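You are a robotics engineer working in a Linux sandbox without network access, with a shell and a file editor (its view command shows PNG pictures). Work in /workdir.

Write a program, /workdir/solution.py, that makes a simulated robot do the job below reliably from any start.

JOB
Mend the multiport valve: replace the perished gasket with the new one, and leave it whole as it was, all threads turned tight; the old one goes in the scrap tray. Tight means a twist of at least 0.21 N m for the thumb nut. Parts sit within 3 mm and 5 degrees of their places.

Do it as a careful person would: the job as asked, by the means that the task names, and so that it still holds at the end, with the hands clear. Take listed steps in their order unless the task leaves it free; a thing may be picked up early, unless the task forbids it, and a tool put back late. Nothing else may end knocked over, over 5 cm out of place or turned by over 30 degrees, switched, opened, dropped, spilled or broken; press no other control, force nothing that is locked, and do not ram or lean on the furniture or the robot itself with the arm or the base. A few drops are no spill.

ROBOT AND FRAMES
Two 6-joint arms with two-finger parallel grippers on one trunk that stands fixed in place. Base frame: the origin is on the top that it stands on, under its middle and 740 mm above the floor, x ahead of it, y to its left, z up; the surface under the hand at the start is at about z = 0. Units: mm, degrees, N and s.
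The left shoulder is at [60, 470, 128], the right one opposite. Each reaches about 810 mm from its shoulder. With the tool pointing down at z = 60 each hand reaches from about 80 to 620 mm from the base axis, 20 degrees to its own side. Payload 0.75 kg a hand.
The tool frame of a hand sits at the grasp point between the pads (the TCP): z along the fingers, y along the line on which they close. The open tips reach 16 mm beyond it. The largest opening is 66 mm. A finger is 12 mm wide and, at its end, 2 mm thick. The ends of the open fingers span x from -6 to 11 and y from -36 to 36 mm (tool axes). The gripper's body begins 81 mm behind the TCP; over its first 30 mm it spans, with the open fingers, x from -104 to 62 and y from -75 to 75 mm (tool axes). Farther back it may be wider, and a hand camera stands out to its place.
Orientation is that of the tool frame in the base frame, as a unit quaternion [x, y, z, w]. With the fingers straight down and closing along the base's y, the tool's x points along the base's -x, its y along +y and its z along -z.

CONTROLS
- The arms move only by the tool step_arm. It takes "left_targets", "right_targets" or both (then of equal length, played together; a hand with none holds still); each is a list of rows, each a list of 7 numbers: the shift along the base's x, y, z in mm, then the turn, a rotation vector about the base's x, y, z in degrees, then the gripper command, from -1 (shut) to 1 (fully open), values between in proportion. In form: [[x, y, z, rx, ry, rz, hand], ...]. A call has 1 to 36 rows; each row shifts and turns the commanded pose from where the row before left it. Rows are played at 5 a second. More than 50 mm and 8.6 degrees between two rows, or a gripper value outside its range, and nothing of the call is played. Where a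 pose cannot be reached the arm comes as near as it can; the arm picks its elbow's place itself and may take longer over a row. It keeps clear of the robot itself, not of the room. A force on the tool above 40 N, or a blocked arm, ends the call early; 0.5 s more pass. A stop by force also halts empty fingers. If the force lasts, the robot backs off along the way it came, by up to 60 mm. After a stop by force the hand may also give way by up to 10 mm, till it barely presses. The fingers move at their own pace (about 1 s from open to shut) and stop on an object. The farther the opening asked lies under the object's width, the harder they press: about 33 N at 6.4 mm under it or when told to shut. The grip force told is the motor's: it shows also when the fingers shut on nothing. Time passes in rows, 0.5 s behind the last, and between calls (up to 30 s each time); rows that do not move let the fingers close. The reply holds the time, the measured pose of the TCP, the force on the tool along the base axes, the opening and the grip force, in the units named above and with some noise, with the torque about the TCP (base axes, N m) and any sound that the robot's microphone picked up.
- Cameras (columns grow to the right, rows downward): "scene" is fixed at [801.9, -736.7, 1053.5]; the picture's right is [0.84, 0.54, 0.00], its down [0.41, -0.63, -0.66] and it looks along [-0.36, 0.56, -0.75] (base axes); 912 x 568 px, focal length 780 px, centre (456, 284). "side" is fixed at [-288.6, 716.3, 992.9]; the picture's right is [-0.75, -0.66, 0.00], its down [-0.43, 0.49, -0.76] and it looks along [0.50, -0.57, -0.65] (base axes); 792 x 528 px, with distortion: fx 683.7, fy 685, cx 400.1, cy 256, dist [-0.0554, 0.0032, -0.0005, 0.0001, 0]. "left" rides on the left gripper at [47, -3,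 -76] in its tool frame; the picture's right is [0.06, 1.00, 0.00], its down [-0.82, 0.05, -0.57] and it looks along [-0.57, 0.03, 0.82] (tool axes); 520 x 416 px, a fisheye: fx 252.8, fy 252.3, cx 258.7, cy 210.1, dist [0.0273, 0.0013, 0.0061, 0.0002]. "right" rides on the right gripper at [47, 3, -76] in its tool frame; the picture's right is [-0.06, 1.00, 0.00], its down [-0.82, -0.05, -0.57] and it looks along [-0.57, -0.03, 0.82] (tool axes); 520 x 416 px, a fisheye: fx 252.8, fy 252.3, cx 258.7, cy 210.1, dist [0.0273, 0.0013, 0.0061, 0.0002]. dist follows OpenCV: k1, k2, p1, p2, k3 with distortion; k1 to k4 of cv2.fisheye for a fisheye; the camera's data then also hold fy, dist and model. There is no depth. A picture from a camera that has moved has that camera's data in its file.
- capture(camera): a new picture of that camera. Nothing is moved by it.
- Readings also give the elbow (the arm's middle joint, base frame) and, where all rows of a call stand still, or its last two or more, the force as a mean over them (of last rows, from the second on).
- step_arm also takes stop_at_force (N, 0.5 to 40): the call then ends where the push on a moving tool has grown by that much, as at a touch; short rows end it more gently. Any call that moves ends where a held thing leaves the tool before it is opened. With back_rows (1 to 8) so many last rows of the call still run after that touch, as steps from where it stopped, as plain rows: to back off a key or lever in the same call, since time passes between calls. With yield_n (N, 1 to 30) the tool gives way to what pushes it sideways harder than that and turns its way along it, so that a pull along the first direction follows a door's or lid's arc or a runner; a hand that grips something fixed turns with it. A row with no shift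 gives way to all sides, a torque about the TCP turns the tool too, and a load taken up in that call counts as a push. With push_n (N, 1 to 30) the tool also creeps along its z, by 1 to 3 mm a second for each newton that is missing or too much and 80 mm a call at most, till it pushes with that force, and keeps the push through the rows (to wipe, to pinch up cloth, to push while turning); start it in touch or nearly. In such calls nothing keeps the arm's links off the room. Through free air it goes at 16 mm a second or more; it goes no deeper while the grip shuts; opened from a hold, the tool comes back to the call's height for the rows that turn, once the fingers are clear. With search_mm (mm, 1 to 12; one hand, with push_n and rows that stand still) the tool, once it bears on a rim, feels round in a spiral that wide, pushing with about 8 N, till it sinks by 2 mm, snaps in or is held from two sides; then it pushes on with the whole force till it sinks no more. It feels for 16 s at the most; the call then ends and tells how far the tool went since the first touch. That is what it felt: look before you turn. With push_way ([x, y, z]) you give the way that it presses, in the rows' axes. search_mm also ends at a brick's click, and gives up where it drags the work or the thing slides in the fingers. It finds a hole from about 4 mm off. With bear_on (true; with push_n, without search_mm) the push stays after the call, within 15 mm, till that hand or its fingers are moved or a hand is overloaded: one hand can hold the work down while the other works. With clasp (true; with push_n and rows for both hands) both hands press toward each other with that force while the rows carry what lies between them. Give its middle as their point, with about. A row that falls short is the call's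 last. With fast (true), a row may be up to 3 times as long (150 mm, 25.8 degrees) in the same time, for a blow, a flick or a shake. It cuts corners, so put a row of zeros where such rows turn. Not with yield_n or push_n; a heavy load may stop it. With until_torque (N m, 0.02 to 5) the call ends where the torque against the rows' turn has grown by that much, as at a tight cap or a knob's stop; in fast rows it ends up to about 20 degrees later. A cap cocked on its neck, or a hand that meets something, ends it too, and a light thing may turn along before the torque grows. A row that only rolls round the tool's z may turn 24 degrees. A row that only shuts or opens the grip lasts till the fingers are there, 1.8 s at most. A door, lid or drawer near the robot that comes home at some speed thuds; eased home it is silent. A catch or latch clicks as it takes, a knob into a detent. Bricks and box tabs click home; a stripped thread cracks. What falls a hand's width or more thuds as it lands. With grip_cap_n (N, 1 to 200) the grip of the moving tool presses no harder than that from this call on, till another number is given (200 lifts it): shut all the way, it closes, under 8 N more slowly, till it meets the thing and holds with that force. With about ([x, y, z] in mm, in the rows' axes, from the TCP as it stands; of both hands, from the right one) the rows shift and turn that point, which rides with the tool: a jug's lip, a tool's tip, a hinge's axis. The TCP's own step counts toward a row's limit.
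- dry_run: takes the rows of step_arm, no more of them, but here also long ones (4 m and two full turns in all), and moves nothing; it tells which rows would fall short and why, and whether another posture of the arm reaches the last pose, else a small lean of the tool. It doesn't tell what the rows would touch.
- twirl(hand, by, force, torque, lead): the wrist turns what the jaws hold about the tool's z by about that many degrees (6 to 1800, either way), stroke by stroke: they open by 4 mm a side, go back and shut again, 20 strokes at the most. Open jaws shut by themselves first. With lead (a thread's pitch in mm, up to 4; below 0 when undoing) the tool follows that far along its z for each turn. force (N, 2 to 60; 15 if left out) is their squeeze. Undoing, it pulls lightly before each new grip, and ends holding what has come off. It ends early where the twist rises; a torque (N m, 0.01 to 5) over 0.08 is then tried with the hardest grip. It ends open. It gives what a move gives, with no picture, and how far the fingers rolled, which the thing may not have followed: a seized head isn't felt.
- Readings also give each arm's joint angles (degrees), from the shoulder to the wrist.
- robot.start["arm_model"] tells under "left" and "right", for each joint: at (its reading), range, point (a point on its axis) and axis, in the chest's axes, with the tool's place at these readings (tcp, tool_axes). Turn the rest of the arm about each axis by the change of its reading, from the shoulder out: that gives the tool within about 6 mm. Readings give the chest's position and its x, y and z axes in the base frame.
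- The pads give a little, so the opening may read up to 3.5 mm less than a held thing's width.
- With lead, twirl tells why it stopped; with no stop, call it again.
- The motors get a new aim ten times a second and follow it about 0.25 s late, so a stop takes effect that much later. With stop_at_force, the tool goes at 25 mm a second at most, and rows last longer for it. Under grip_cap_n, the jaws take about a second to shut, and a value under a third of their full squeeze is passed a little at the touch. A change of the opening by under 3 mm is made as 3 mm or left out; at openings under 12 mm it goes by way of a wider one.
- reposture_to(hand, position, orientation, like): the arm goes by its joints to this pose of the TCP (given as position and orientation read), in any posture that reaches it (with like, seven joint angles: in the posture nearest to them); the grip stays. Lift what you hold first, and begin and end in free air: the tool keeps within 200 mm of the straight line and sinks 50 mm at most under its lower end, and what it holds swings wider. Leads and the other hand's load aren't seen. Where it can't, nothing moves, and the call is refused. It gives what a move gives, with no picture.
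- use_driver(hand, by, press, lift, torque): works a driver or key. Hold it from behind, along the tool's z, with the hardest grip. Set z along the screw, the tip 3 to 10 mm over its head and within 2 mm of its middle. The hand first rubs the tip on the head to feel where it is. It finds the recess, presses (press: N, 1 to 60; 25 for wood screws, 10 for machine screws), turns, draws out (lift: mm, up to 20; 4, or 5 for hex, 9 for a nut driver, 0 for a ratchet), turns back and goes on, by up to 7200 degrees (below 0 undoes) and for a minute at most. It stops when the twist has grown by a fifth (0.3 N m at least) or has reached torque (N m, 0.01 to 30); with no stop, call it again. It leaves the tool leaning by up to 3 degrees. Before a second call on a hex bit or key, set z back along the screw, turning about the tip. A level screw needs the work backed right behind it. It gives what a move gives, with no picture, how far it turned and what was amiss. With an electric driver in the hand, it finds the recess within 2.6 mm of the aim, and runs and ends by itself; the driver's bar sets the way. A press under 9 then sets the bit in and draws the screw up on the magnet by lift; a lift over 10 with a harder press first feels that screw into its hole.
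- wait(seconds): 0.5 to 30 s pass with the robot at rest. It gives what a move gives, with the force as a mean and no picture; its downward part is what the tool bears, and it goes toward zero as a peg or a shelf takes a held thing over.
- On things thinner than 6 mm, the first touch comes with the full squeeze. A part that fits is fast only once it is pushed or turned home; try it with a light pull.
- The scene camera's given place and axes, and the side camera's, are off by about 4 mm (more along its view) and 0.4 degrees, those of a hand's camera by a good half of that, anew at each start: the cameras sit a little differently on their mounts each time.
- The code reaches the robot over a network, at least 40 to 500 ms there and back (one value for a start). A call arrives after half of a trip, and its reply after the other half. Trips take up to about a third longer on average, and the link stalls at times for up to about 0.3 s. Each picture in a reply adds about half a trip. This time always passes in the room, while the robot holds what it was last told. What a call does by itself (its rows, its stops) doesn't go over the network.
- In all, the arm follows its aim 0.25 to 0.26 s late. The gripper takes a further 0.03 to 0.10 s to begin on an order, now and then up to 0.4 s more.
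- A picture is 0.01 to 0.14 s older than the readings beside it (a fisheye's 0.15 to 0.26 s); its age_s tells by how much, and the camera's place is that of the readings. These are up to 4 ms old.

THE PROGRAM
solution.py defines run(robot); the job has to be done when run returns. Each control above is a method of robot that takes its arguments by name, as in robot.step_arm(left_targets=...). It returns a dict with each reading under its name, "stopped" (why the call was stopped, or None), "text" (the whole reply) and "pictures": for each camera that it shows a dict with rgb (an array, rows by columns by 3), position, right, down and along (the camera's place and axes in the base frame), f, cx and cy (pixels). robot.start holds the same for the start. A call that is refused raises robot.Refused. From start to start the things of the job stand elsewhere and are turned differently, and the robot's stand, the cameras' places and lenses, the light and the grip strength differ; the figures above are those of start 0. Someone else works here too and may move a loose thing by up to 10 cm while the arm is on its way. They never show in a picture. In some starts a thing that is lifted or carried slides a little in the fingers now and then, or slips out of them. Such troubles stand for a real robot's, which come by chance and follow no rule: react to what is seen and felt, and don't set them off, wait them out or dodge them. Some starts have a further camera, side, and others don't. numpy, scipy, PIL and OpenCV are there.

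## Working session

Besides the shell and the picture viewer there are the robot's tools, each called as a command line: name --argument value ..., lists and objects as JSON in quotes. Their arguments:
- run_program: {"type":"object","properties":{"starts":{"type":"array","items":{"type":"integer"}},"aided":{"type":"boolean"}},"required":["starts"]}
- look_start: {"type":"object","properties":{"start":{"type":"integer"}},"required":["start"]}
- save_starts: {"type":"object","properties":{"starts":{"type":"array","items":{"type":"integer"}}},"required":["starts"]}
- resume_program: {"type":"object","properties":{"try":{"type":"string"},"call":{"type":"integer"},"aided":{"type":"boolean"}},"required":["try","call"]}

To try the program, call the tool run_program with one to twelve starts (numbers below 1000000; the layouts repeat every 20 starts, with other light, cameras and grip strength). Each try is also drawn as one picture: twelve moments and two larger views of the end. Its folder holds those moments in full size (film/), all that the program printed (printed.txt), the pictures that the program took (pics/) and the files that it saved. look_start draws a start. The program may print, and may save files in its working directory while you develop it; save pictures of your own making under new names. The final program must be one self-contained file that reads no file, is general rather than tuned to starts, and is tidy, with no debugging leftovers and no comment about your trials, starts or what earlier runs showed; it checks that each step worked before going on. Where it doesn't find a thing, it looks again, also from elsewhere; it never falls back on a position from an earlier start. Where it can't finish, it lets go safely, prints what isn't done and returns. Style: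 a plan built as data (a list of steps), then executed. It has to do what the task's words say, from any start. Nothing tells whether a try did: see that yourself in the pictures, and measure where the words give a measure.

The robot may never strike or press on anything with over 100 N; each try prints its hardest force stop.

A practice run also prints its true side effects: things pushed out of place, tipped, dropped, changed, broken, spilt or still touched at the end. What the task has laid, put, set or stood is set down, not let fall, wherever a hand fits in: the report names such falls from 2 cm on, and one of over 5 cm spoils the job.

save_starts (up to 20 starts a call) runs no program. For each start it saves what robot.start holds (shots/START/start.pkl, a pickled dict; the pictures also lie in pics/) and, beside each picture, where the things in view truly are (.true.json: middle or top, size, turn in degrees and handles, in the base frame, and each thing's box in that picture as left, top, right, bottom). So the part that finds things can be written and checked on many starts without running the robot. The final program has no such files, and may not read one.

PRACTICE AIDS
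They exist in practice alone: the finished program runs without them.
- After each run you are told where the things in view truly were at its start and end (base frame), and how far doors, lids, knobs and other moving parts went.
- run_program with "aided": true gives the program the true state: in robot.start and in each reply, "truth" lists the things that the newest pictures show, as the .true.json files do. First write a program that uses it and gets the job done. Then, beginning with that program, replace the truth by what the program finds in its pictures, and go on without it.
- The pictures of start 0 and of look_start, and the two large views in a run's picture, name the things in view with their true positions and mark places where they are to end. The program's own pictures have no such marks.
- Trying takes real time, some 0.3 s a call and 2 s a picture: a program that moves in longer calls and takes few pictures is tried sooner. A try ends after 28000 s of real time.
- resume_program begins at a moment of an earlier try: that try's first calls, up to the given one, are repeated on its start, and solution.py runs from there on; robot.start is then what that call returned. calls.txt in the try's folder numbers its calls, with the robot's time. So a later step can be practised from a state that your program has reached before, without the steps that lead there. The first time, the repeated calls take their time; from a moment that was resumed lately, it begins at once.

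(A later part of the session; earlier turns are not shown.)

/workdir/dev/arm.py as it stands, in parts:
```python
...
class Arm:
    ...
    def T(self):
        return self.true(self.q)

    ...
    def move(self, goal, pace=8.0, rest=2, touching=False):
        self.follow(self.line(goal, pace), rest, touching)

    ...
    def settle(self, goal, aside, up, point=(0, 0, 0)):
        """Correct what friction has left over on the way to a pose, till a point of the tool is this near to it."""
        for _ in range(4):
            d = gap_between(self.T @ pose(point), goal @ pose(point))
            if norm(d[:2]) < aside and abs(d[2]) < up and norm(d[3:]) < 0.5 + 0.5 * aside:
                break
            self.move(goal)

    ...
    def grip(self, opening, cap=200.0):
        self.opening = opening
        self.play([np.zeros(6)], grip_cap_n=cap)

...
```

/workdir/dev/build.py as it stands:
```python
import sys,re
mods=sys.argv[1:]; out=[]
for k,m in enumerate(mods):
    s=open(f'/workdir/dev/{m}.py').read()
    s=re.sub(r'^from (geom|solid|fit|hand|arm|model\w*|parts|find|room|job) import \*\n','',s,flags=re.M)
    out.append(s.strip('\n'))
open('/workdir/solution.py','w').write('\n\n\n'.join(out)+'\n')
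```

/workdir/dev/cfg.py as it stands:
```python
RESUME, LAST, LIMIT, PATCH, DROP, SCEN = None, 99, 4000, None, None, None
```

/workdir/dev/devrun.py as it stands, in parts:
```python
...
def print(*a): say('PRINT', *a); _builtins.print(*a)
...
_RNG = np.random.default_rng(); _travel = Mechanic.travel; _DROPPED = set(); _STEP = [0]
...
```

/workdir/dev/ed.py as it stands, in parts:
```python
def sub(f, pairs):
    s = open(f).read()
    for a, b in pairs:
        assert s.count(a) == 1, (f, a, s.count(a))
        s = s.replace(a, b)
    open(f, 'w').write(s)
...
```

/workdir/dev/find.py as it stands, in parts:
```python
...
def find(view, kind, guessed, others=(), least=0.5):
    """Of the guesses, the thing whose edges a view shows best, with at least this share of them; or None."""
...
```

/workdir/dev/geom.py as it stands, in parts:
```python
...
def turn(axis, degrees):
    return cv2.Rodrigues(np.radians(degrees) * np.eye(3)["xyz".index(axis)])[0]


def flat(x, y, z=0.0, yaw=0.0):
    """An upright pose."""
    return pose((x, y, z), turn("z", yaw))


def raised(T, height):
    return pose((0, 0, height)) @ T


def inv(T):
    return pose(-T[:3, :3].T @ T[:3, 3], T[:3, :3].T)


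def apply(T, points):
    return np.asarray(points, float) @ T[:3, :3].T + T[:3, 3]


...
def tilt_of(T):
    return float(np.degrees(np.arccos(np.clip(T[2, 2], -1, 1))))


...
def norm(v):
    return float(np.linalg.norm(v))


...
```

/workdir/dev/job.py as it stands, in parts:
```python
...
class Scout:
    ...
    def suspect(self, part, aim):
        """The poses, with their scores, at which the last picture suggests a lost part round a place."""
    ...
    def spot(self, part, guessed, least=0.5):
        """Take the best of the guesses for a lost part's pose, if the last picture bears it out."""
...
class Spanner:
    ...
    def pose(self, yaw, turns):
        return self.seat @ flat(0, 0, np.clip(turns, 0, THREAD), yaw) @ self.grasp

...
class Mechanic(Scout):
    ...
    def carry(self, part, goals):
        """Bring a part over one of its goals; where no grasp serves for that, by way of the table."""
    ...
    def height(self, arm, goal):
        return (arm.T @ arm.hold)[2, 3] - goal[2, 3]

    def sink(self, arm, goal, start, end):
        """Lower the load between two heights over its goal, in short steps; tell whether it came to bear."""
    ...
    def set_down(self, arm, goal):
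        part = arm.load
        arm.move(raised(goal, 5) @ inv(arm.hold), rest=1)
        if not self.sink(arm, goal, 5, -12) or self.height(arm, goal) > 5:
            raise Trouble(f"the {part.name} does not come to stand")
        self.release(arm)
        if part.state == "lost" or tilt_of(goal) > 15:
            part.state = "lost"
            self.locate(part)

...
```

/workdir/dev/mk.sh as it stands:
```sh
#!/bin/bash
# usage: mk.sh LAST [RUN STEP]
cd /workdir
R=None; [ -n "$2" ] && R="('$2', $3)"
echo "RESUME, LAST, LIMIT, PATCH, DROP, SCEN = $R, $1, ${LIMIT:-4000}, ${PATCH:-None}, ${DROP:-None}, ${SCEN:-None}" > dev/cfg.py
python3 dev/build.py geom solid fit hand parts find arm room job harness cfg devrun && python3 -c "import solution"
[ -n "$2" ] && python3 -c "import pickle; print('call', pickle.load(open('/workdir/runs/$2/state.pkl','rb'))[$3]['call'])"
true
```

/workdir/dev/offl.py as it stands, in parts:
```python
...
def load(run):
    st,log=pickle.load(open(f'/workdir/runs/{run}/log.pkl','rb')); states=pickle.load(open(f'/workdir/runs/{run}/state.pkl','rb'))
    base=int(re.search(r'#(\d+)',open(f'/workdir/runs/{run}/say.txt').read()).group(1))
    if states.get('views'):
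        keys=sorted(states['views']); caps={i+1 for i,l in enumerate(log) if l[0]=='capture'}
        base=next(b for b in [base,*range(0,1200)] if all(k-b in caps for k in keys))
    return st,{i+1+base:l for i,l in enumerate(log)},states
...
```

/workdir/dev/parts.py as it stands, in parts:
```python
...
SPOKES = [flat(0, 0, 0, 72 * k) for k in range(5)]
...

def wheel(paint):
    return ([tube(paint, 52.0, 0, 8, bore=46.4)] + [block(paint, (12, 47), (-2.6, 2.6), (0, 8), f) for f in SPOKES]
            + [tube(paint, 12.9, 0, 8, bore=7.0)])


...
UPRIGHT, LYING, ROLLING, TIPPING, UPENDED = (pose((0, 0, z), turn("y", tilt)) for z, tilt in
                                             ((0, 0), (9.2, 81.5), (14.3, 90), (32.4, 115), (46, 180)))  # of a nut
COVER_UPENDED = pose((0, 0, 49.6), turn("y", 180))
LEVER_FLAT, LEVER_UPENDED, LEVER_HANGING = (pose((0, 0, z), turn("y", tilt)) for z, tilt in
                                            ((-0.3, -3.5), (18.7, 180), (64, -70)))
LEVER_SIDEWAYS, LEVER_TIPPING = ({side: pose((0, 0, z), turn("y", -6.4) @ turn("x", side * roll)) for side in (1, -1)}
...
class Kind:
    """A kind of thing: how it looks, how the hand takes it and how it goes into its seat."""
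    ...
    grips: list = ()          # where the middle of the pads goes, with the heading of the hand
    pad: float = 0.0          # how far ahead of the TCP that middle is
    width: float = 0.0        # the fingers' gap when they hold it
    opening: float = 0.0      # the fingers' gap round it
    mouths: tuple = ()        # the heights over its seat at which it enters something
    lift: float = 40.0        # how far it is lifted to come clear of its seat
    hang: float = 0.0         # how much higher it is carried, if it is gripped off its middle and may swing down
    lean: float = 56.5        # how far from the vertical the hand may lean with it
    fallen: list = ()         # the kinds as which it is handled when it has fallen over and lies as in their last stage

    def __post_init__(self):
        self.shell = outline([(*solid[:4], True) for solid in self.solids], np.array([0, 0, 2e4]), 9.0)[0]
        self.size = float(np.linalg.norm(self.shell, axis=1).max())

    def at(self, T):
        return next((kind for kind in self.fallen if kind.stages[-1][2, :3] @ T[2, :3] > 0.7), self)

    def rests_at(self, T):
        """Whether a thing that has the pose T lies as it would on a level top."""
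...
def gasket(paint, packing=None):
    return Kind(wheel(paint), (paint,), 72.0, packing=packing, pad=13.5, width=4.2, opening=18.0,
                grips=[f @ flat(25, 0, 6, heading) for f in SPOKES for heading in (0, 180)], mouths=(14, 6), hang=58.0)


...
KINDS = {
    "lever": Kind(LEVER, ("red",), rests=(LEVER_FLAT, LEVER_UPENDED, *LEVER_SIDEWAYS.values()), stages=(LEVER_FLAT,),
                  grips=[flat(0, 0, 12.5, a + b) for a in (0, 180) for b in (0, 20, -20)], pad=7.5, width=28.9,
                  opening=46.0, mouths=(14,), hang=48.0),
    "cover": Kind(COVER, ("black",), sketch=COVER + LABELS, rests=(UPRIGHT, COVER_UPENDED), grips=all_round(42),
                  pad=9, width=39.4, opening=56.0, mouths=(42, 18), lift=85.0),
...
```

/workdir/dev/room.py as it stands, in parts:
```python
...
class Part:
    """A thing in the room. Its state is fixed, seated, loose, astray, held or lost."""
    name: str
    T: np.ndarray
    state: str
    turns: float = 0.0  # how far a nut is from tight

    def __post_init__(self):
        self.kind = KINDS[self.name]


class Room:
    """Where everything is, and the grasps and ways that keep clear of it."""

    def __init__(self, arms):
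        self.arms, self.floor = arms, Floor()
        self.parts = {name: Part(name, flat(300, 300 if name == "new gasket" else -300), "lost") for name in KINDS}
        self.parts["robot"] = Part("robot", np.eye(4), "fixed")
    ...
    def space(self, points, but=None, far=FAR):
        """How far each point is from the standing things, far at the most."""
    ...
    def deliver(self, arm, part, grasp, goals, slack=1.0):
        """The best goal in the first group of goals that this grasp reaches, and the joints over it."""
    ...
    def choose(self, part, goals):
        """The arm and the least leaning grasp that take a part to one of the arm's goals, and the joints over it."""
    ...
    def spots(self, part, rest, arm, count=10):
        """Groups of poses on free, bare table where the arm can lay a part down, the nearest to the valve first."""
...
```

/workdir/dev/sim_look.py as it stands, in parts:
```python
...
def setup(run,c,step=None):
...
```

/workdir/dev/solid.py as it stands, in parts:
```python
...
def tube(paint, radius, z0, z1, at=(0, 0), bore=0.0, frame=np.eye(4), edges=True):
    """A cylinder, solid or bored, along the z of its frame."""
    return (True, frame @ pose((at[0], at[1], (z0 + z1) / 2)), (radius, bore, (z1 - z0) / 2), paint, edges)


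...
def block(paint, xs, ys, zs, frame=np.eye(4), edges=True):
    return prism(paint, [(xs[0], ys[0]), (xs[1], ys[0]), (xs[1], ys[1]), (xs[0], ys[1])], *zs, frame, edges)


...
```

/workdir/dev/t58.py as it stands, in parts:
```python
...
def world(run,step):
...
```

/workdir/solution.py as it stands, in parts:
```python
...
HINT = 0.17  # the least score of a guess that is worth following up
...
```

```bash
cd /workdir; cat dev/devrun.py; wc -l dev/harness.py; cat dev/harness.py | head -120; cat dev/ed.py; sed -n 262,290p runs/049_start172/calls.txt | cut -c1-160
```

```text
# DEV runner
import time as _time, copy as _copy
TRUE = {'lever': ('selector lever', (-26, 0, 10)), 'cover': ('valve cover', (18, 0, 25)), 'rotor': ('valve rotor', (0, 0, 33)),
        'old gasket': ('perished gasket', (0, 0, 4)), 'new gasket': ('new gasket', (0, 0, 4)), 'tray': ('scrap tray', (0, 0, 16)),
        'leaflet': ('leaflet', (0, 0, 133)), **{n: ('thumb nut', (0, 0, 23)) for n in NUTS}}
_ROBOT = None
def truth_of(part, T=None):
    if not _ROBOT.truth or part.name not in TRUE: return ''
    name, off = TRUE[part.name]; T = part.T if T is None else T; c = apply(T, off)
    ts = sorted((t for t in _ROBOT.truth if t['name'] == name), key=lambda t: norm(np.array(t['centre']) - c))
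    if not ts: return 'unseen'
    t = ts[0]; return f"true {[int(x) for x in t['centre']]} y{wrap(t['yaw'] + 90):.0f} t{t['tilt']} err {c - np.array(t['centre'])}"
def _n(): return f'#{_ROBOT.n + BASE} t={_ROBOT.time:.0f}'
_VIEWS = {}
def note_view(job, arm):
    _VIEWS[_ROBOT.n + BASE] = dict(side=arm.side, T=arm.T, mount=arm.mount, gap=arm.gap, load=arm.load.name if arm.load else None, parts={n: (p.T.copy(), p.state) for n, p in job.parts.items()})
def note_look(job, arm, things, shift, before, target):
    say(_n(), 'look', arm.side, 'arm', twist(inv(before) @ arm.T), ' '.join(f'{p.name}:{t.seen}/{t.support:.2f}' for p, t in things.items() if t.seen or p in (target, arm.load)))
    for p in (target, arm.load):
        if p in things: say('      ', p.name, 'moved', twist(inv(p.T) @ shift @ things[p].T), 'at', (shift @ things[p].T)[:3, 3], f'y{yaw_of(things[p].T):.0f} t{tilt_of(things[p].T):.1f}', truth_of(p, shift @ things[p].T))
def note_spot(job, part, thing):
    say(_n(), 'spot', part.name, *((thing.T[:3, 3], f'y{yaw_of(thing.T):.0f} t{tilt_of(thing.T):.0f}', thing.seen, thing.support, thing.score, truth_of(part, thing.T)) if thing else ('none',)))
def note_arm(job, arm, what, part):
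    say(_n(), what, part.name, arm.side, 'T', arm.T[:3, 3], f'head {heading(arm.T):.0f} lean {180 - tilt_of(arm.T):.0f}', 'q', arm.q.round(0), 'gap', arm.gap)
def note_sink(job, arm, goal, height):
    d = arm.T @ arm.hold
    say(_n(), f'   sink {height:.1f}', d[:3, 3] - goal[:3, 3], 'F', arm.reply[arm.side + '_force'])
def note_swing(sp, shut, stopped):
    a = sp.arm
    say(_n(), f'   swing {"shut" if shut else "open"} yaw {sp.yaw:.0f} turns {sp.nut.turns:.2f} tq {-a.wrist_torque:.2f}', 'off', gap_between(a.T @ pose((0, 0, 6.5)), sp.pose(sp.yaw, sp.nut.turns) @ pose((0, 0, 6.5))), 'gap', a.gap, 'F', a.reply[a.side + '_force'], 'STOP' if stopped else '')
def _freeze(m):
    d = dict(busy=m.busy.side if m.busy else None, floor=(m.room.floor.bare.astype(np.float16), m.room.floor.paper.astype(np.float16)),
             parts={n: {k: v for k, v in p.__dict__.items() if k != 'kind'} for n, p in m.parts.items()},
             arms=[{k: (v.name if k == 'load' and v else v) for k, v in a.__dict__.items() if k not in ('robot', 'reply')} for a in m.arms])
    return _copy.deepcopy(d)
def _thaw(robot, d):
    m = Mechanic.__new__(Mechanic); m.robot = robot; m.arms = []
    for ad in d['arms']:
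        a = Arm.__new__(Arm); a.__dict__.update(ad); a.robot = robot; m.arms.append(a)
        if 'left_position' in robot.start: a.read(robot.start)
    m.room = Room(m.arms); m.parts = m.room.parts; m.body = m.parts['body']
    m.room.floor.bare, m.room.floor.paper = (x.astype(np.float32) for x in d['floor'])
    for n, pd in d['parts'].items(): m.parts[n].__dict__.update(pd)
    for a in m.arms: a.load = m.parts[a.load] if a.load else None
    m.busy = next((a for a in m.arms if a.side == d['busy']), None)
    return m
def print(*a): say('PRINT', *a); _builtins.print(*a)
BASE = 0
_RNG = np.random.default_rng(); _travel = Mechanic.travel; _DROPPED = set(); _STEP = [0]
def _dropping(self, arm, q):
    if not (DROP and arm.load and _STEP[0] not in _DROPPED and _RNG.random() < DROP.get(arm.load.name.rstrip(' 123'), 0)):
        return _travel(self, arm, q)
    _DROPPED.add(_STEP[0]); path = self.room.route(arm, q); k = int(_RNG.integers(1, len(path) + 1))
    aim = arm.command(arm.q + arm.lag); rows = []
    for j, p in enumerate(path[:k + 3] + path[-1:] * max(0, k + 3 - len(path))):
        new = arm.command(p); step = gap_between(aim, new); aim = new; n = int(max(norm(step[:3]) / 49, norm(step[3:]) / 8.5)) + 1
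        rows += [[*map(float, step / n), -1.0 if j < k else (arm.load.kind.width + 9) / 33 - 1]] * n
    for j in range(0, len(rows), 36): arm.read(arm.robot.step_arm(**{arm.side + '_targets': rows[j:j + 36]}))
    arm.lag = np.zeros(6); arm.grip(0.0)
    say(_n(), 'INJECT', arm.load.name, k, len(path), (arm.T @ arm.hold)[:3, 3], 'gap', arm.gap)
    raise Trouble('injected')
Mechanic.travel = _dropping
def _tumble(m, name):
    part = m.parts[name]
    if name == 'cover':
        arm, goal = m.carry(part, partial(m.room.spots, part, pose((0, 0, 68), turn('y', -98))))
        arm.move(raised(goal, 25) @ inv(arm.hold)); arm.grip(OPEN); arm.move(arm.T @ pose((0, 0, -40)))
    else:
        arm, goal = m.carry(part, partial(m.room.spots, part, part.kind.rests[0]))
        arm.move(arm.T @ pose(R=turn('x', _RNG.uniform(-25, 25)))); arm.grip(part.kind.opening)
    part.T, part.state, arm.load = goal, 'lost', None
    arm.rise(60)
def _scenario(m, name, count):
    part = m.parts[name]
    for k in range(count):
        say(f'---- tumble {k} {_n()}')
        if not m.attempt(_tumble, name): break
        m.look(m.busy); before = truth_of(part).split(' err')[0]; n = _ROBOT.n
        ok = m.attempt(Mechanic.park, name)
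        print('CYCLE', before, '->', ok, truth_of(part).split(' err')[0], _ROBOT.n - n, 'calls')
        if not ok: break
def run(robot):
    global _ROBOT, BASE, RESUME
    if isinstance(RESUME, dict): RESUME = RESUME[min(RESUME, key=lambda t: abs(t - robot.start['time_s']))]
    watchdog(LIMIT); robot = _ROBOT = Spy(robot); states, first, t0 = {}, 0, _time.time()
    try:
        if RESUME:
            states = _pickle.load(open(f'/workdir/runs/{RESUME[0]}/state.pkl', 'rb')); first = RESUME[1]
            BASE = states[first]['call']; m = _thaw(robot, states[first]); states = {k: v for k, v in states.items() if isinstance(k, int) and k <= first}
            if PATCH:
                BASE = PATCH[0]; d = _pickle.load(open(f'/workdir/runs/{RESUME[0]}/state.pkl', 'rb'))['views'][PATCH[1]]
                for n, (T, s) in d['parts'].items(): m.parts[n].T, m.parts[n].state = T, s
                a = m.busy = next(a for a in m.arms if a.side == d['side'])
                a.load = m.parts[d['load']]; a.hold = inv(d['T']) @ a.load.T; a.grasp = inv(a.hold); a.opening = a.told = 0.0; a.lag = np.zeros(6)
                m.recover()
        else: m = Mechanic(robot)
        for k in range(first, min((LAST if LAST >= 0 else first) + 1, len(PLAN))):
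            states[k] = dict(_freeze(m), call=robot.n + BASE); step = PLAN[k]; _STEP[0] = k
            say(f'==== step {k} {step[0].__name__} {step[1:]} {_n()} real {_time.time() - t0:.0f} cpu {_time.process_time():.0f}')
            if not m.attempt(*step):
                m.give_up(); print('Not done from step', k); break
            if k == 0: say('V', m.body.T[:3, 3], yaw_of(m.body.T), 'leaflet', m.parts['leaflet'].state, m.room.floor.score, yaw_of(m.parts['leaflet'].T), truth_of(m.parts['leaflet']), [a.error for a in m.arms])
        else:
            for sc in SCEN or (): _scenario(m, *sc)
            states[k + 1] = dict(_freeze(m), call=robot.n + BASE); print('reached the end', _n(), f'real {_time.time() - t0:.0f}')
    except BaseException:
        say(_tb.format_exc()); _builtins.print('CRASH')
    finally:
        _signal.alarm(0); states['end'] = dict(_freeze(m), call=robot.n + BASE); states['views'] = _VIEWS; dump(robot, states)
42 dev/harness.py


# DEV harness
import pickle as _pickle, builtins as _builtins, traceback as _tb
np.set_printoptions(suppress=True, precision=1, linewidth=200)
_LOG, _TXT = [], []
def say(*a):
    _TXT.append(' '.join(f'{x:.2f}' if isinstance(x, float) else str(x) for x in a))
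class Spy:
    def __init__(s, robot):
        s.__dict__.update(r=robot, start=robot.start, Refused=robot.Refused, n=0, truth=robot.start.get('truth'), time=robot.start.get('time_s', 0))
    def __getattr__(s, name):
        def f(**k):
            try:
                r = getattr(s.r, name)(**k)
            except s.r.Refused as e:
                say('REFUSED', name, e); raise
            s.n += 1
            if r.get('truth') is not None: s.truth = r['truth']
            s.time = r.get('time_s', s.time)
            _LOG.append((name, k, r))
            if name not in ('capture', 'dry_run'):
                extra = [l for l in r['text'].split('\n') if l.split(':')[0] not in _KEYS and 'allow' not in l and 'mean force' not in l and not l.startswith('truth')]
                if extra or r['stopped']: say(f'  #{s.n} t={s.time}', name, extra, 'STOPPED ' + str(r['stopped']) if r['stopped'] else '')
            return r
        return f
_KEYS = {'time_s', 'chest position', 'chest axes'} | {h + '_' + k for h in ('left', 'right') for k in ('position', 'orientation', 'force', 'torque', 'finger_gap', 'finger_force', 'joint angles', 'elbow')}
def dump(robot, state=None):
    _pickle.dump((robot.start, _LOG), open('log.pkl', 'wb'))
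    open('say.txt', 'w').write('\n'.join(_TXT) + '\n')
    if state is not None: _pickle.dump(state, open('state.pkl', 'wb'))

import signal as _signal
class _Watchdog(BaseException): pass
def _bark(*a):
    _signal.alarm(20); raise _Watchdog('watchdog')
def watchdog(seconds):
    try:
        _signal.signal(_signal.SIGALRM, _bark); _signal.alarm(seconds)
    except ValueError:
        import threading, os
        t = threading.Timer(seconds, lambda: os._exit(3)); t.daemon = True; t.start()
def sub(f, pairs):
    s = open(f).read()
    for a, b in pairs:
        assert s.count(a) == 1, (f, a, s.count(a))
        s = s.replace(a, b)
    open(f, 'w').write(s)
def swap(f, first, until, new):
    s = open(f).read(); assert s.count(first) == 1, (first, s.count(first))
    a = s.index(first); b = s.index(until, a + 1)
    open(f, 'w').write(s[:a] + new + s[b:])
262 754.3 s step_arm
263 755.8 s step_arm
264 756.6 s step_arm
265 757.9 s step_arm
266 760.4 s step_arm
267 760.5 s capture
268 766.7 s step_arm
269 766.8 s capture
270 769.6 s step_arm
271 770.6 s step_arm
272 771.8 s step_arm
273 773.3 s step_arm
274 776.0 s step_arm
275 779.3 s step_arm
276 779.4 s capture
277 785.2 s step_arm
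278 789.7 s step_arm
279 789.8 s capture
280 794.1 s step_arm
281 795.0 s step_arm
282 796.2 s step_arm
283 798.9 s step_arm
284 802.4 s step_arm
285 802.6 s capture
286 808.0 s step_arm
287 808.1 s capture
288 814.2 s step_arm
289 814.4 s capture
290 818.1 s step_arm
```

```bash
cd /workdir/dev; for f in geom parts find arm room job; do cmp $f.py ${f}_v8.py; done; python3 - <<'E'
from ed import sub
sub('parts.py', [
("""def wheel(paint):
    return ([tube(paint, 52.0, 0, 8, bore=46.4)] + [block(paint, (12, 47), (-2.6, 2.6), (0, 8), f) for f in SPOKES]
""", """def wheel(paint, spokes):
    return ([tube(paint, 52.0, 0, 8, bore=46.4)] + [block(paint, (12, 47), (-2.6, 2.6), (0, 8), f) for f in spokes]
"""),
("""COVER_UPENDED = pose((0, 0, 49.6), turn("y", 180))
""", """COVER_UPENDED = pose((0, 0, 49.6), turn("y", 180))
GASKET_ON_EDGE, GASKET_TIPPING = (pose((0, 0, z), turn("y", tilt)) for z, tilt in ((52, 90), (39.8, 50)))
"""),
("""    return Kind(wheel(paint), (paint,), 72.0, packing=packing, pad=13.5, width=4.2, opening=18.0,
                grips=[f @ flat(25, 0, 6, heading) for f in SPOKES for heading in (0, 180)], mouths=(14, 6), hang=58.0)
""", """    on_edge = Kind(wheel(paint, []), stages=(GASKET_TIPPING, GASKET_ON_EDGE), pad=7, width=7.0, opening=30.0,
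                   grips=[inv(GASKET_ON_EDGE) @ flat(4, 0, 101, heading) for heading in (90, -90)])
    return Kind(wheel(paint, SPOKES), (paint,), 72.0, rests=(UPRIGHT, GASKET_ON_EDGE), packing=packing, pad=13.5,
                grips=[f @ flat(25, 0, 6, heading) for f in SPOKES for heading in (0, 180)], width=4.2, opening=18.0,
                mouths=(14, 6), hang=58.0, fallen=[on_edge])
"""),
])
sub('job.py', [
("""        if not self.sink(arm, goal, 5, -12) or self.height(arm, goal) > 5:
""", """        if not (self.sink(arm, goal, 5, -12) or tilt_of(goal) > 15) or self.height(arm, goal) > 5:
"""),
])
E
grep -n "wheel(" *.py | grep -v "_v" | head; grep -n "packing" find.py job.py; cat t44.py | head -50; ls ../shots | wc -l; python3 -c "
import json; print(json.load(open('/workdir/runs/049_start172/pics/333_right.json')))"
```

```text
parts.py:17:def wheel(paint, spokes):
parts.py:106:    on_edge = Kind(wheel(paint, []), stages=(GASKET_TIPPING, GASKET_ON_EDGE), pad=7, width=7.0, opening=30.0,
parts.py:108:    return Kind(wheel(paint, SPOKES), (paint,), 72.0, rests=(UPRIGHT, GASKET_ON_EDGE), packing=packing, pad=13.5,
t23.py:19:        v=View(p); th=valve(tr['valve'])+[Thing(CARD,tr['card']),Thing(TRAY,tr['tray']),Thing(wheel('black'),tr['gasket']),Thing(LEAFLET,tr['leaflet'])]
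t24.py:5:PACK=CARD+placed(wheel('black'),flat(0,0,12))
t24.py:9:K=dict(valve=(VALVE,VALVE,['blue','red','black'],R(360),360),card=(CARD,[block('card',(-62,62),(-62,62),(0,4))],['card'],R(90),90),tray=(TRAY,[block('red',(-84,84),(-84,84),(0,18))],['red'],R(90),90),gasket=(placed(wheel('black'),flat(0,0,12)),)*2+(['black'],R(72),72),leaflet=(LEAFLET,FOOT,['paper'],np.arange(-40,41,4.),360))
t26.py:6:    th=[Thing(VALVE,tr['valve']),Thing(CARD,tr['card']),Thing(wheel('black'),tr['gasket'])]
t27.py:6:    th=[Thing(VALVE,tr['valve']),Thing(CARD,tr['card']),Thing(wheel('black'),tr['gasket'])]
x9.py:45:    hold = pick(robot, a, 'new gasket', wheel('black'), flat(348, 163, 12, 43), tool_at([25, 0, 18.5]), 18, [Thing(CARD, flat(348, 163, 0, 33), [4, 4, 1, .1, .1, 2])])
x9.py:46:    insert(robot, a, 'new gasket', wheel('black'), hold, raised(V, 69), [14], 40, [body], 18)
find.py:185:        packing = [Thing(kind.packing, flat(*T[:2, 3]), None, False)] if kind.packing and 6 < height < 20 else []
find.py:186:        fit(view, [thing, *others, *packing], None, (10, 6, 4, 2.5, 2))
job.py:128:        guessed = [guess for level in ((0, 12) if kind.packing else (0,))
job.py:157:        if part.kind.packing and part.state == "loose" and 6 < part.T[2, 3]:
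# all hypotheses of the upright and tilted search on the cases of t43
from sim_look import *
from t43 import TRUE
import find as F
def mk(o):
    d=o['d']; v=View(o['pic']); v.T=d['T']@d['mount']; hide_fingers(v,d['mount'],d['gap'])
    m=Mechanic.__new__(Mechanic); m.arms=[]; m.room=Room([]); m.parts=m.room.parts; m.body=m.parts['body']
    for n,(T,s) in d['parts'].items(): m.parts[n].T,m.parts[n].state=T.copy(),s
    m.view=v; return m,m.parts[o['name']]
def err(o,T):
    t=o['truth']; c=apply(T,TRUE[o['name']][1])-o['off']; tl=tilt_of(T); tt=t['tilt']
    if 'gasket' in o['name']: tt=min(tt,180-tt); tl=min(tl,180-tl)
    return norm(c-t['centre']),tl-tt
def one(o):
    m,p=mk(o); v=m.view; kind=p.kind; t0=time.time()
    aim=np.array(o['truth']['centre'],float)+o['off']+[30,-20,0]
    known=[x for x in m.known() if x is not p]; others=[Thing(x.kind.solids,x.T,None,False) for x in known]
    for x in m.room.standing(p):
        if x.kind is kind or x.name=='leaflet': v.hide(apply(x.T,x.kind.shell))
    g=guesses(v,kind,aim[:2,None]+[-170,170],0)
    if norm(aim[:2]-m.body.T[:2,3])<130: g+=guesses(v,kind,m.body.T[:2,3:]+[-90,90],80,2)
    F.TRIED.clear(); find(v,kind,g,others); a=list(F.TRIED); F.TRIED.clear()
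    for T,_ in g: find(v,kind,tilted(v,kind,T),others,True)
    def d(t):
        ps=painted(v,kind,t.T[None,:3,3],t.T[None,:3,:3])[0]; e=err(o,t.T)
        return (t.support*(t.seen>=20)+.5*ps,f'{t.seen}/{t.support:.2f} p{ps:.2f} e{e[0]:.0f},{e[1]:.0f}')
    A=sorted(map(d,a))[::-1]; B=sorted(map(d,F.TRIED))[::-1]
    return f"{o['run'][1:].replace('_start',':')}:{o['c']} {o['name'][:5]} t{o['truth']['tilt']} {norm(aim-v.T[:3,3]):.0f}mm U[{A[0][1] if A else ''}] T[{' | '.join(b[1] for b in B[:2])}] {time.time()-t0:.0f}s"
if __name__=='__main__':
    from multiprocessing import Pool
    cs=[o for o in pickle.load(open('/tmp/c43.pkl','rb')) if o['name'] not in NUTS and eval(sys.argv[1])]
    print('\n'.join(Pool(2).map(one,cs,1)))
40
{'position': [436.0, -264.5, 312.1], 'right': [-0.3095, 0.9507, 0.0141], 'down': [0.7693, 0.2417, 0.5914], 'along': [0.5589, 0.1939, -0.8062], 'f': 252.8, 'cx': 258.7, 'cy': 210.1, 'fy': 252.3, 'dist': [0.0273, 0.0013, 0.0061, 0.0002], 'model': 'fisheye', 'age_s': 0.239}
```

```bash
cd /workdir/dev; cat t58.py; cat sim_look.py | head -40
```

```text
# plans for righting
from sim_look import *
from arm import Arm
import room
def world(run,step):
    st,log,states=load(run); S=states[step]
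    m=Mechanic.__new__(Mechanic); m.arms=[]
    for ad in S['arms']:
        a=Arm.__new__(Arm); a.__dict__.update(ad); a.load=None; m.arms.append(a)
    m.room=Room(m.arms); m.parts=m.room.parts; m.body=m.parts['body']
    m.room.floor.bare,m.room.floor.paper=(x.astype(np.float32) for x in S['floor'])
    for n,pd in S['parts'].items(): m.parts[n].__dict__.update(pd)
    return m
def chain(m,p,T):
    out=[]; p.T=T; p.state='loose'; goals=partial(m.room.spots,p,KINDS[p.name].rests[0])
    for _ in range(5):
        p.kind=KINDS[p.name].at(p.T); t0=time.time()
        if p.kind is KINDS[p.name]: return out+['OK']
        ways=m.ways(p,goals); r=next(((k,c) for k,w in enumerate(ways) for c in [m.room.choose(p,w)] if c),None)
        if r is None: return out+['NOGRASP']
        k,(arm,grasp,q)=r; lean=180-tilt_of(p.T@grasp); goal=m.room.deliver(arm,p,grasp,ways[k](arm),0.3)[0]
        out.append(f'{arm.side[0]}{k}:{lean:.0f}')
        if p.name=='cover' or goal[2,:3]@LEVER_HANGING[2,:3]>.99:
            arm.load,arm.grasp,arm.hold=p,grasp,inv(grasp); p.state='held'
            if p.name=='cover':
                arm.hold=min((arm.swung(a) for a in range(-140,141,2)),key=lambda H:apply(p.T@grasp@H,(0,0,15))[2])
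            try: poses=m.room.draw(arm); out.append(f's{arm.slant:.0f} {180-tilt_of(poses[0]):.0f} OK')
            except Trouble: out.append(f's{arm.slant:.0f} NODRAW')
            arm.load=None; return out
        p.T=goal if tilt_of(goal)>60 else flat(*goal[:2,3],0,yaw_of(goal))@LEVER_FLAT
    return out+['LONG']
def one(a):
    run,step,name,k,seed=a; m=world(run,step); p=m.parts[name]; rng=np.random.default_rng(seed); p.state='lost'
    for _ in range(200):
        T=flat(rng.uniform(150,480),rng.uniform(-400,400),0,rng.uniform(0,360))@p.kind.rests[k]
        if m.room.space(apply(T,p.kind.shell),p).min()>5: break
    t0=time.time(); r=chain(m,p,T)
    return f"{name[0]}{k}({T[0,3]:.0f},{T[1,3]:.0f}) {' '.join(r)} {time.time()-t0:.0f}s"
if __name__=='__main__':
    from multiprocessing import Pool
    jobs=[(run,step,name,k,s) for name,k,step in (('lever',1,21),) for s,run in enumerate(['041_start77','041_start79','041_start81','041_start83','041_start87','041_start82']*4)]
    print(' | '.join(Pool(2).map(one,jobs,1)))
from offl import *
import job, time
from job import *
LOG=[]
job.say=lambda *a: LOG.append(' '.join(f'{x:.2f}' if isinstance(x,float) else str(x) for x in a))
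for n in ('note_view','note_look','note_spot','note_arm','note_sink','note_swing'): setattr(job,n,lambda *a: None)
class Fake(Arm):
    T=None
    def learn(s,*a): pass
    def view(s): return s._v
_C={}
def setup(run,c,step=None):
    if run not in _C: _C.clear(); _C[run]=load(run)
    st,log,states=_C[run]; v,d=view_at(log,states,c)
    S=states[max(k for k in states if isinstance(k,int) and states[k]['call']<c)]
    m=Mechanic.__new__(Mechanic); m.arms=[]
    for ad in S['arms']:
        a=Fake.__new__(Fake); a.__dict__.update(ad); a.load=None; a.limits[4,0]=CROOK; m.arms.append(a)
    m.room=Room(m.arms); m.parts=m.room.parts; m.body=m.parts['body']
    m.room.floor.bare,m.room.floor.paper=(x.astype(np.float32) for x in S['floor'])
    for n,(T,s) in d['parts'].items(): m.parts[n].T,m.parts[n].state=T.copy(),s
    a=next(a for a in m.arms if a.side==d['side']); a.T,a.mount,a.gap,a._v=d['T'],d['mount'],d['gap'],v
    if d['load']: a.load=m.parts[d['load']]; a.hold=inv(a.T)@a.load.T; a.grasp=inv(a.hold)
    m.busy=a
    return m,a
if __name__=='__main__':
    for arg in sys.argv[1:]:
        run,cs=arg.split(':')
        for c in cs.split(','):
            m,a=setup(run,int(c)); LOG.clear(); t=time.time(); seen=m.look(a)
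            print(run,c,a.load and a.load.name,'seen',a.load in seen,a.load and f'swing {a.swing:.0f} tilt {tilt_of(a.load.T):.0f}',f'{time.time()-t:.1f}s',LOG)
            if a.load and abs(a.swing)>14:
                t=time.time(); poses=m.room.draw(a); print('   draw',[(T[:3,3].round(0).tolist(),round(180-tilt_of(T))) for T in poses[::-6][::-1]],f'{time.time()-t:.1f}s')
```

```bash
cd /workdir/dev; cat offl.py | head -30; cat > t73.py <<'E'
# false standing gaskets: search for each gasket in many views
from sim_look import *
def one(a):
    run,cs=a; out=[]
    for c in cs:
        for name in ('old gasket','new gasket'):
            m,arm=setup(run,c); p=m.parts[name]
            if p.state=='held': continue
            T0,s0=p.T.copy(),p.state; m.view=v=arm._v; p.state='lost'
            ray=arm.T[:3,2]; aim=arm.T[:3,3]-ray*arm.T[2,3]/ray[2]
            t=time.time(); g=m.suspect(p,aim); ok=m.spot(p,g,0.5)
            hs=[(tilt_of(T),s) for T,s in g if s>HINT]
            out.append((run,c,name,s0,ok,tilt_of(p.T) if ok else None,norm((p.T-T0)[:3,3]) if ok else None,hs[0] if hs else None,time.time()-t))
    return out
if __name__=='__main__':
    from multiprocessing import Pool
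    import glob
    jobs=[]
    for run in sorted(glob.glob('/workdir/runs/048_*'))[:int(sys.argv[1])]:
        run=run.split('/')[-1]; st,log,states=load(run); vs=sorted(states['views'])
        vs=[c for c in vs if states['views'][c]['T'][2,3]>170 and c>18]
        rng=np.random.default_rng(0); jobs.append((run,vs[:6]+list(rng.choice(vs[6:],4,replace=False))))
    R=sum(Pool(2).map(one,jobs,1),[])
    print(len(R),'cases; found',sum(r[4] for r in R),'mean s',np.mean([r[-1] for r in R]))
    print('first hint standing',sum(1 for r in R if r[7] and 60<r[7][0]<120),'other',sum(1 for r in R if r[7] and not 60<r[7][0]<120))
    for r in R:
        if r[4] and (20<r[5]<160 or (r[6]>25 and r[3]!='lost')): print(r[:5],f'tilt {r[5]:.0f} off {r[6]:.0f}')
E
export OMP_NUM_THREADS=1; time timeout 560 python3 t73.py 6
```

```text
from t22 import *
from room import *
import re
np.set_printoptions(suppress=True, precision=1, linewidth=200)
def load(run):
    st,log=pickle.load(open(f'/workdir/runs/{run}/log.pkl','rb')); states=pickle.load(open(f'/workdir/runs/{run}/state.pkl','rb'))
    base=int(re.search(r'#(\d+)',open(f'/workdir/runs/{run}/say.txt').read()).group(1))
    if states.get('views'):
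        keys=sorted(states['views']); caps={i+1 for i,l in enumerate(log) if l[0]=='capture'}
        base=next(b for b in [base,*range(0,1200)] if all(k-b in caps for k in keys))
    return st,{i+1+base:l for i,l in enumerate(log)},states
def view_at(log,states,c):
    d=states['views'][c]; v=View(log[c][2]['pictures'][d['side']]); v.T=d['T']@d['mount']; hide_fingers(v,d['mount'],d['gap']); return v,d
def old_views(run):
    st,log,states=load(run); S=states[1]; arms={}
    for ad in S['arms']:
        a=Arm.__new__(Arm); a.__dict__.update(ad); arms[a.side]=a
    out={}
    for c,(n,k,r) in log.items():
        if 'left_position' in r:
            for a in arms.values(): a.read(r)
        elif k['camera'] in arms:
            a=arms[k['camera']]; v=View(r['pictures'][a.side]); v.T=a.T@a.mount; hide_fingers(v,a.mount,a.gap); out[c]=v
    return out,S
119 cases; found 15 mean s 4.264528090212526
first hint standing 51 other 50
('048_start136', 22, 'new gasket', 'loose', True) tilt 31 off 268
('048_start136', 24, 'new gasket', 'loose', True) tilt 5 off 304
('048_start138', 23, 'new gasket', 'loose', True) tilt 35 off 291
('048_start138', 31, 'new gasket', 'loose', True) tilt 72 off 595
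('048_start138', np.int64(489), 'new gasket', 'seated', True) tilt 6 off 35
('048_start139', 22, 'new gasket', 'loose', True) tilt 31 off 305
('048_start139', 25, 'new gasket', 'loose', True) tilt 29 off 291
('048_start140', 21, 'new gasket', 'loose', True) tilt 29 off 200
('048_start140', np.int64(224), 'new gasket', 'loose', True) tilt 51 off 295
('048_start141', 22, 'new gasket', 'loose', True) tilt 29 off 245
('048_start141', 24, 'new gasket', 'loose', True) tilt 26 off 268
real	4m22.906s
user	8m0.898s
sys	0m21.123s
```

```bash
cd /workdir/dev; sed -i 's/^def one(a):/import os\nif os.environ.get("OLD"):\n    for n in ("old gasket","new gasket"): KINDS[n].rests=KINDS[n].rests[:1]; KINDS[n].fallen=()\ndef one(a):/' t73.py; export OMP_NUM_THREADS=1; time OLD=1 timeout 560 python3 t73.py 6; grep -n "#2[0-9] \|#3[0-9] " ../runs/048_start138/say.txt | cut -c1-200 | head -20
```

```text
119 cases; found 7 mean s 2.1556646022476067
first hint standing 7 other 65
('048_start136', np.int64(498), 'new gasket', 'seated', True) tilt 5 off 36
('048_start138', np.int64(489), 'new gasket', 'seated', True) tilt 5 off 37
('048_start139', np.int64(491), 'new gasket', 'seated', True) tilt 5 off 35
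14:#20 t=59 look right arm [-5.5 -0.7 -0.3  0.4 -0.4 -4.1] lever:51/0.96 cover:104/0.87 new gasket:176/0.89 nut 1:40/0.96 nut 2:34/0.91 nut 3:31/0.89 body:188/0.95
15:#23 t=69 look right arm [-0.9  0.3 -0.9 -0.4  0.3 -0. ] lever:65/0.96 cover:121/0.94 nut 1:17/0.93 nut 2:45/0.98 nut 3:25/0.91 body:205/0.86
16:#25 t=77 look right arm [ 0.1  0.2  0.2 -0.   0.  -0. ] lever:72/0.92 cover:121/0.92 new gasket:143/0.93 nut 1:47/0.97 body:183/0.91
17:#27 t=82 look right arm [ 0.2  1.2  0.4 -0.1  0.  -0. ] lever:42/0.89 cover:94/0.78 nut 3:29/0.89 body:129/0.64
18:#27 t=82 spot tray [ 299.6 -224.6   -2.1] y20 t0 81 0.73 0.50 true [303, -222, 16] y20 t0 err [-3.5 -2.7 -2.1]
19:#29 t=86 look right arm [-0.5  0.2 -0.3  0.  -0.1  0. ] lever:43/0.92 cover:74/0.86 nut 3:34/0.94 tray:69/0.88 body:64/0.75
20:#31 t=90 look right arm [0. 0. 0. 0. 0. 0.] tray:111/0.89
22:==== step 1 park ('lever',) #31 t=90 real 128 cpu 22
23:#34 t=99 look left arm [-0.2 -0.2 -0.1  0.  -0.   0. ] lever:100/0.95 cover:126/0.91 new gasket:75/0.93 nut 1:68/0.98 nut 2:67/0.96 nut 3:63/0.87 tray:58/0.92 body:142/0.89
25:#38 t=106 took lever left T [290.2  -3.1 150.8] head -20 lean 0 q [65. 36. 51. -1. 91. 41.] gap 28.80
real	2m16.034s
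user	4m1.192s
sys	0m14.608s
```

```bash
cd /workdir/dev; grep -n "KINDS\[part.name\]" job.py room.py; python3 - <<'E'
from ed import sub
sub('parts.py', [
("""    on_edge = Kind(wheel(paint, []), stages=(GASKET_TIPPING, GASKET_ON_EDGE), pad=7, width=7.0, opening=30.0,
                   grips=[inv(GASKET_ON_EDGE) @ flat(4, 0, 101, heading) for heading in (90, -90)])
    return Kind(wheel(paint, SPOKES), (paint,), 72.0, rests=(UPRIGHT, GASKET_ON_EDGE), packing=packing, pad=13.5,
                grips=[f @ flat(25, 0, 6, heading) for f in SPOKES for heading in (0, 180)], width=4.2, opening=18.0,
                mouths=(14, 6), hang=58.0, fallen=[on_edge])
""", """    on_edge = Kind(wheel(paint, []), (paint,), rests=(GASKET_ON_EDGE,), stages=(GASKET_TIPPING, GASKET_ON_EDGE),
                   grips=[inv(GASKET_ON_EDGE) @ flat(4, 0, 101, heading) for heading in (90, -90)],
                   pad=7, width=7.0, opening=30.0)
    return Kind(wheel(paint, SPOKES), (paint,), 72.0, packing=packing, pad=13.5, width=4.2, opening=18.0,
                grips=[f @ flat(25, 0, 6, heading) for f in SPOKES for heading in (0, 180)], mouths=(14, 6), hang=58.0,
                fallen=[on_edge], rare=[on_edge])
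"""),
("""    fallen: list = ()         # the kinds as which it is handled when it has fallen over and lies as in their last stage
""", """    fallen: list = ()         # the kinds as which it is handled when it has fallen over and lies as in their last stage
    rare: list = ()           # those of them that are looked for only when it has not been found otherwise
"""),
])
sub('room.py', [
("""    turns: float = 0.0  # how far a nut is from tight

    def __post_init__(self):
        self.kind = KINDS[self.name]
""", """    turns: float = 0.0  # how far a nut is from tight
    misses: int = 0     # how often it has been looked for in vain since it was lost

    def __post_init__(self):
        self.kind = KINDS[self.name]

    @property
    def sought(self):
        \"\"\"The kind as which it is looked for next.\"\"\"
        kinds = [KINDS[self.name], *KINDS[self.name].rare]
        return kinds[self.misses % len(kinds)]
"""),
])
E
sed -n 118,205p job.py
```

```text
job.py:124:        view, kind = self.view, KINDS[part.name]
job.py:143:        thing = find(self.view, KINDS[part.name], guessed, others, least)
job.py:147:        part.T, part.state, part.kind = thing.T, "astray", KINDS[part.name].at(thing.T)
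job.py:312:            part.kind = KINDS[part.name].at(part.T)
        """How far a part is from its seat: sideways, upward, tilted and turned."""
        d = inv(seat) @ part.T
        return norm(d[:2, 3]), d[2, 3], tilt_of(d), wrap(yaw_of(d), part.kind.period) if part.kind.period else 0.0

    def suspect(self, part, aim):
        """The poses, with their scores, at which the last picture suggests a lost part round a place."""
        view, kind = self.view, KINDS[part.name]
        for other in self.room.standing(part):
            if other.kind is kind or other.name == "leaflet":
                view.hide(apply(other.T, other.kind.shell))
        guessed = [guess for level in ((0, 12) if kind.packing else (0,))
                   for guess in guesses(view, kind, aim[:2, None] + [-170, 170], level)]
        if part.name in SEATS and norm(part.T[:2, 3] - self.body.T[:2, 3]) < 200:
            seat = raised(self.seat_of(part), min(part.turns, THREAD))
            turns = np.array([seat[:3, :3], part.T[:3, :3]])
            guessed += zip((pose(seat[:3, 3], R) for R in turns), painted(view, kind, seat[None, :3, 3], turns))
            for level in (seat[2, 3] + 12, 107 if self.parts["cover"].state == "seated" else 80):
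                guessed += guesses(view, kind, self.body.T[:2, 3:] + [-90, 90], level, 2)
        if kind.grips and part.name not in NUTS:
            guessed += [guess for T, _ in best_first(guessed)[:3] for guess in tilted(view, kind, T)]
        return best_first(guessed)

    def spot(self, part, guessed, least=0.5):
        """Take the best of the guesses for a lost part's pose, if the last picture bears it out."""
        others = [Thing(other.kind.solids, other.T, None, False) for other in self.known() if other is not part]
        thing = find(self.view, KINDS[part.name], guessed, others, least)
        note_spot(self, part, thing)  # DEV
        if thing is None:
            return False
        part.T, part.state, part.kind = thing.T, "astray", KINDS[part.name].at(thing.T)
        shell = apply(part.T, part.kind.shell)
        if shell[:, 2].min() < 15:
            sunk = [z - 100 * self.room.space(shell + [0, 0, z], part, 0.0).mean() for z in range(8)]
            part.T = raised(part.T, np.argmin(sunk))
            part.state = "loose" if part.kind.rests_at(part.T) else "astray"
        if part.name in NUTS:
            aside, up, tilt, _ = self.misfit(part, self.seat_of(part))
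            if aside < 3 and abs(up) < THREAD + 3 and tilt < 6:
                part.state, part.turns = "seated", up
        if part.kind.packing and part.state == "loose" and 6 < part.T[2, 3]:
            self.parts["card"].T, self.parts["card"].state = flat(*part.T[:2, 3]), "fixed"
        return True

    def glance(self, part, aim, away, roll=0.0):
        """Look at a place with the hand that holds something, or else the nearer one; give the guesses for a part."""
        arms = [arm for arm in self.arms if arm.load] or sorted(self.arms, key=lambda arm: norm(aim - arm.shoulder))
        arm = next((arm for arm in arms if self.visit(arm, aim, away, roll)), None)
        if arm is None:
            return []
        self.look(arm)
        return self.suspect(part, aim)

    def locate(self, part):
        """Look for a lost part round where it was last, then all over the bench.

        Where its colours show, the hand looks closely at that place, from up to three sides.
        """
        last, tried = part.T[:3, 3] * [1, 1, 0], []
        aims = [last] + [last + polar(110, angle) for angle in (45, 135, 225, 315)]
        aims += [np.array([x, side * y, 0.0]) for side in (1, -1) for x, y in OUTLOOKS]
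        for aim in aims:
            guessed = self.glance(part, aim, 240)
            for roll, least in ((0, 0.68), (80, 0.6), (-80, 0.5)):
                hints = [(T @ part.kind.middle(T))[:3, 3] for T, score in guessed if score > HINT]
                hint = next((hint for hint in hints if all(norm((hint - old)[:2]) > 50 for old in tried)), None)
                if hint is None:
                    break
                guessed = self.glance(part, hint, 50 + 1.4 * part.kind.size, roll)
                if self.spot(part, guessed, least):
                    return
            else:
                tried.append(hint)
        raise Trouble(f"the {part.name} is not to be found")

    def find_valve(self):
        def views():
            for camera in ("scene", "side"):
                if camera in self.robot.start["pictures"]:
                    yield View(self.robot.capture(camera=camera)["pictures"][camera])
            for arm in self.arms:
                if self.visit(arm, (220, 40 * arm.outward, 0), 330):
                    yield arm.view()

        for view in views():
            valve = find(view, VALVE, guesses(view, VALVE, BENCH))
            if valve:
                self.body.T, self.body.state = flat(*valve.T[:2, 3], 0, yaw_of(valve.T)), "fixed"
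                for name in SEATS.keys() - {"new gasket"}:
```

```bash
cd /workdir/dev; python3 - <<'E'
from ed import sub
sub('job.py', [
("view, kind = self.view, KINDS[part.name]\n", "view, kind = self.view, part.sought\n"),
("thing = find(self.view, KINDS[part.name], guessed, others, least)", "thing = find(self.view, part.sought, guessed, others, least)"),
("""        if thing is None:
            return False
        part.T, part.state, part.kind = thing.T, "astray", KINDS[part.name].at(thing.T)
""", """        if thing is None or (part.sought in KINDS[part.name].rare and tilt_of(thing.T) < 55):
            return False
        part.T, part.state, part.kind, part.misses = thing.T, "astray", KINDS[part.name].at(thing.T), 0
"""),
("""                tried.append(hint)
        raise Trouble""", """                tried.append(hint)
        part.misses += 1
        raise Trouble"""),
])
E
cat > t74.py <<'E'
from t58 import *
def one(a):
    run,step,name,seed=a; m=world(run,step); p=m.parts[name]; rng=np.random.default_rng(seed); p.state='lost'
    for _ in range(200):
        T=flat(rng.uniform(150,480),rng.uniform(-400,400),0,rng.uniform(0,360))@GASKET_ON_EDGE
        if m.room.space(apply(T,p.kind.shell),p).min()>5: break
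    p.T,p.state,p.kind=T,'loose',KINDS[name].at(T); t0=time.time()
    ways=m.ways(p,None); r=next(((k,c) for k,w in enumerate(ways) for c in [m.room.choose(p,w)] if c),None)
    if r is None: return f'({T[0,3]:.0f},{T[1,3]:.0f}) NOGRASP'
    k,(arm,grasp,q)=r; goal=m.room.deliver(arm,p,grasp,ways[k](arm),0.3)[0]
    return f'({T[0,3]:.0f},{T[1,3]:.0f}) {arm.side[0]}{k}:{180-tilt_of(T@grasp):.0f}>{180-tilt_of(goal@grasp):.0f} {time.time()-t0:.0f}s'
if __name__=='__main__':
    from multiprocessing import Pool
    import glob
    runs=[r.split('/')[-1] for r in sorted(glob.glob('/workdir/runs/048_*'))]
    print(' | '.join(Pool(2).map(one,[(run,11,'old gasket',s) for s,run in enumerate(runs*2)],1)))
E
export OMP_NUM_THREADS=1; time timeout 500 python3 t74.py; cd ..; dev/mk.sh 99
```

```text
(360,-184) r0:0>40 0s | (423,-73) r0:0>40 0s | (212,-356) r0:0>40 0s | (188,-87) r0:0>40 0s | (461,9) r0:30>48 0s | (244,-357) r0:0>40 0s | (328,-125) r0:0>40 0s | (356,318) l0:0>40 0s | (258,390) l0:0>40 0s | (294,-12) l0:0>40 0s | (465,-234) r0:0>40 0s | (420,39) l0:8>41 0s | (233,357) l0:0>40 0s | (353,-398) r0:0>40 0s | (424,-111) r0:0>40 0s | (387,-124) r0:0>40 0s | (201,153) l0:0>40 0s | (429,-271) r0:0>40 0s | (363,61) l0:0>40 0s | (289,341) l0:0>40 0s | (298,112) l0:0>40 0s | (290,-310) r0:0>40 0s | (366,-33) r0:0>40 0s | (188,123) l0:0>40 0s
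real	0m5.583s
user	0m7.538s
sys	0m1.214s
```

```bash
cd /workdir/dev; python3 - <<'E'
from ed import sub
sub('devrun.py', [
("""    else:
        arm, goal = m.carry(part, partial(m.room.spots, part, part.kind.rests[0]))
        arm.move(arm.T @ pose(R=turn('x'""", """    elif 'gasket' in name:
        def goals(arm):
            places = [g[0][:3, 3] for g in m.room.spots(part, UPRIGHT, arm) if g]; _RNG.shuffle(places)
            return [[flat(*p, yaw) @ GASKET_ON_EDGE @ flat(0, 0, 0, spin) for yaw in range(0, 360, 45) for spin in range(0, 360, 36)] for p in places[:2]]
        arm, goal = m.carry(part, goals)
        arm.move(raised(goal, 1.0) @ inv(arm.hold), 5.0); arm.settle(raised(goal, -0.5) @ inv(arm.hold), 1, 1); arm.grip(14.0); arm.move(arm.T @ pose((0, 0, -40)), 4.0)
    else:
        arm, goal = m.carry(part, partial(m.room.spots, part, part.kind.rests[0]))
        arm.move(arm.T @ pose(R=turn('x'"""),
])
E
cd ..; SCEN="[('new gasket',3)]" LIMIT=1500 dev/mk.sh 0
```

```text
(no output)
```

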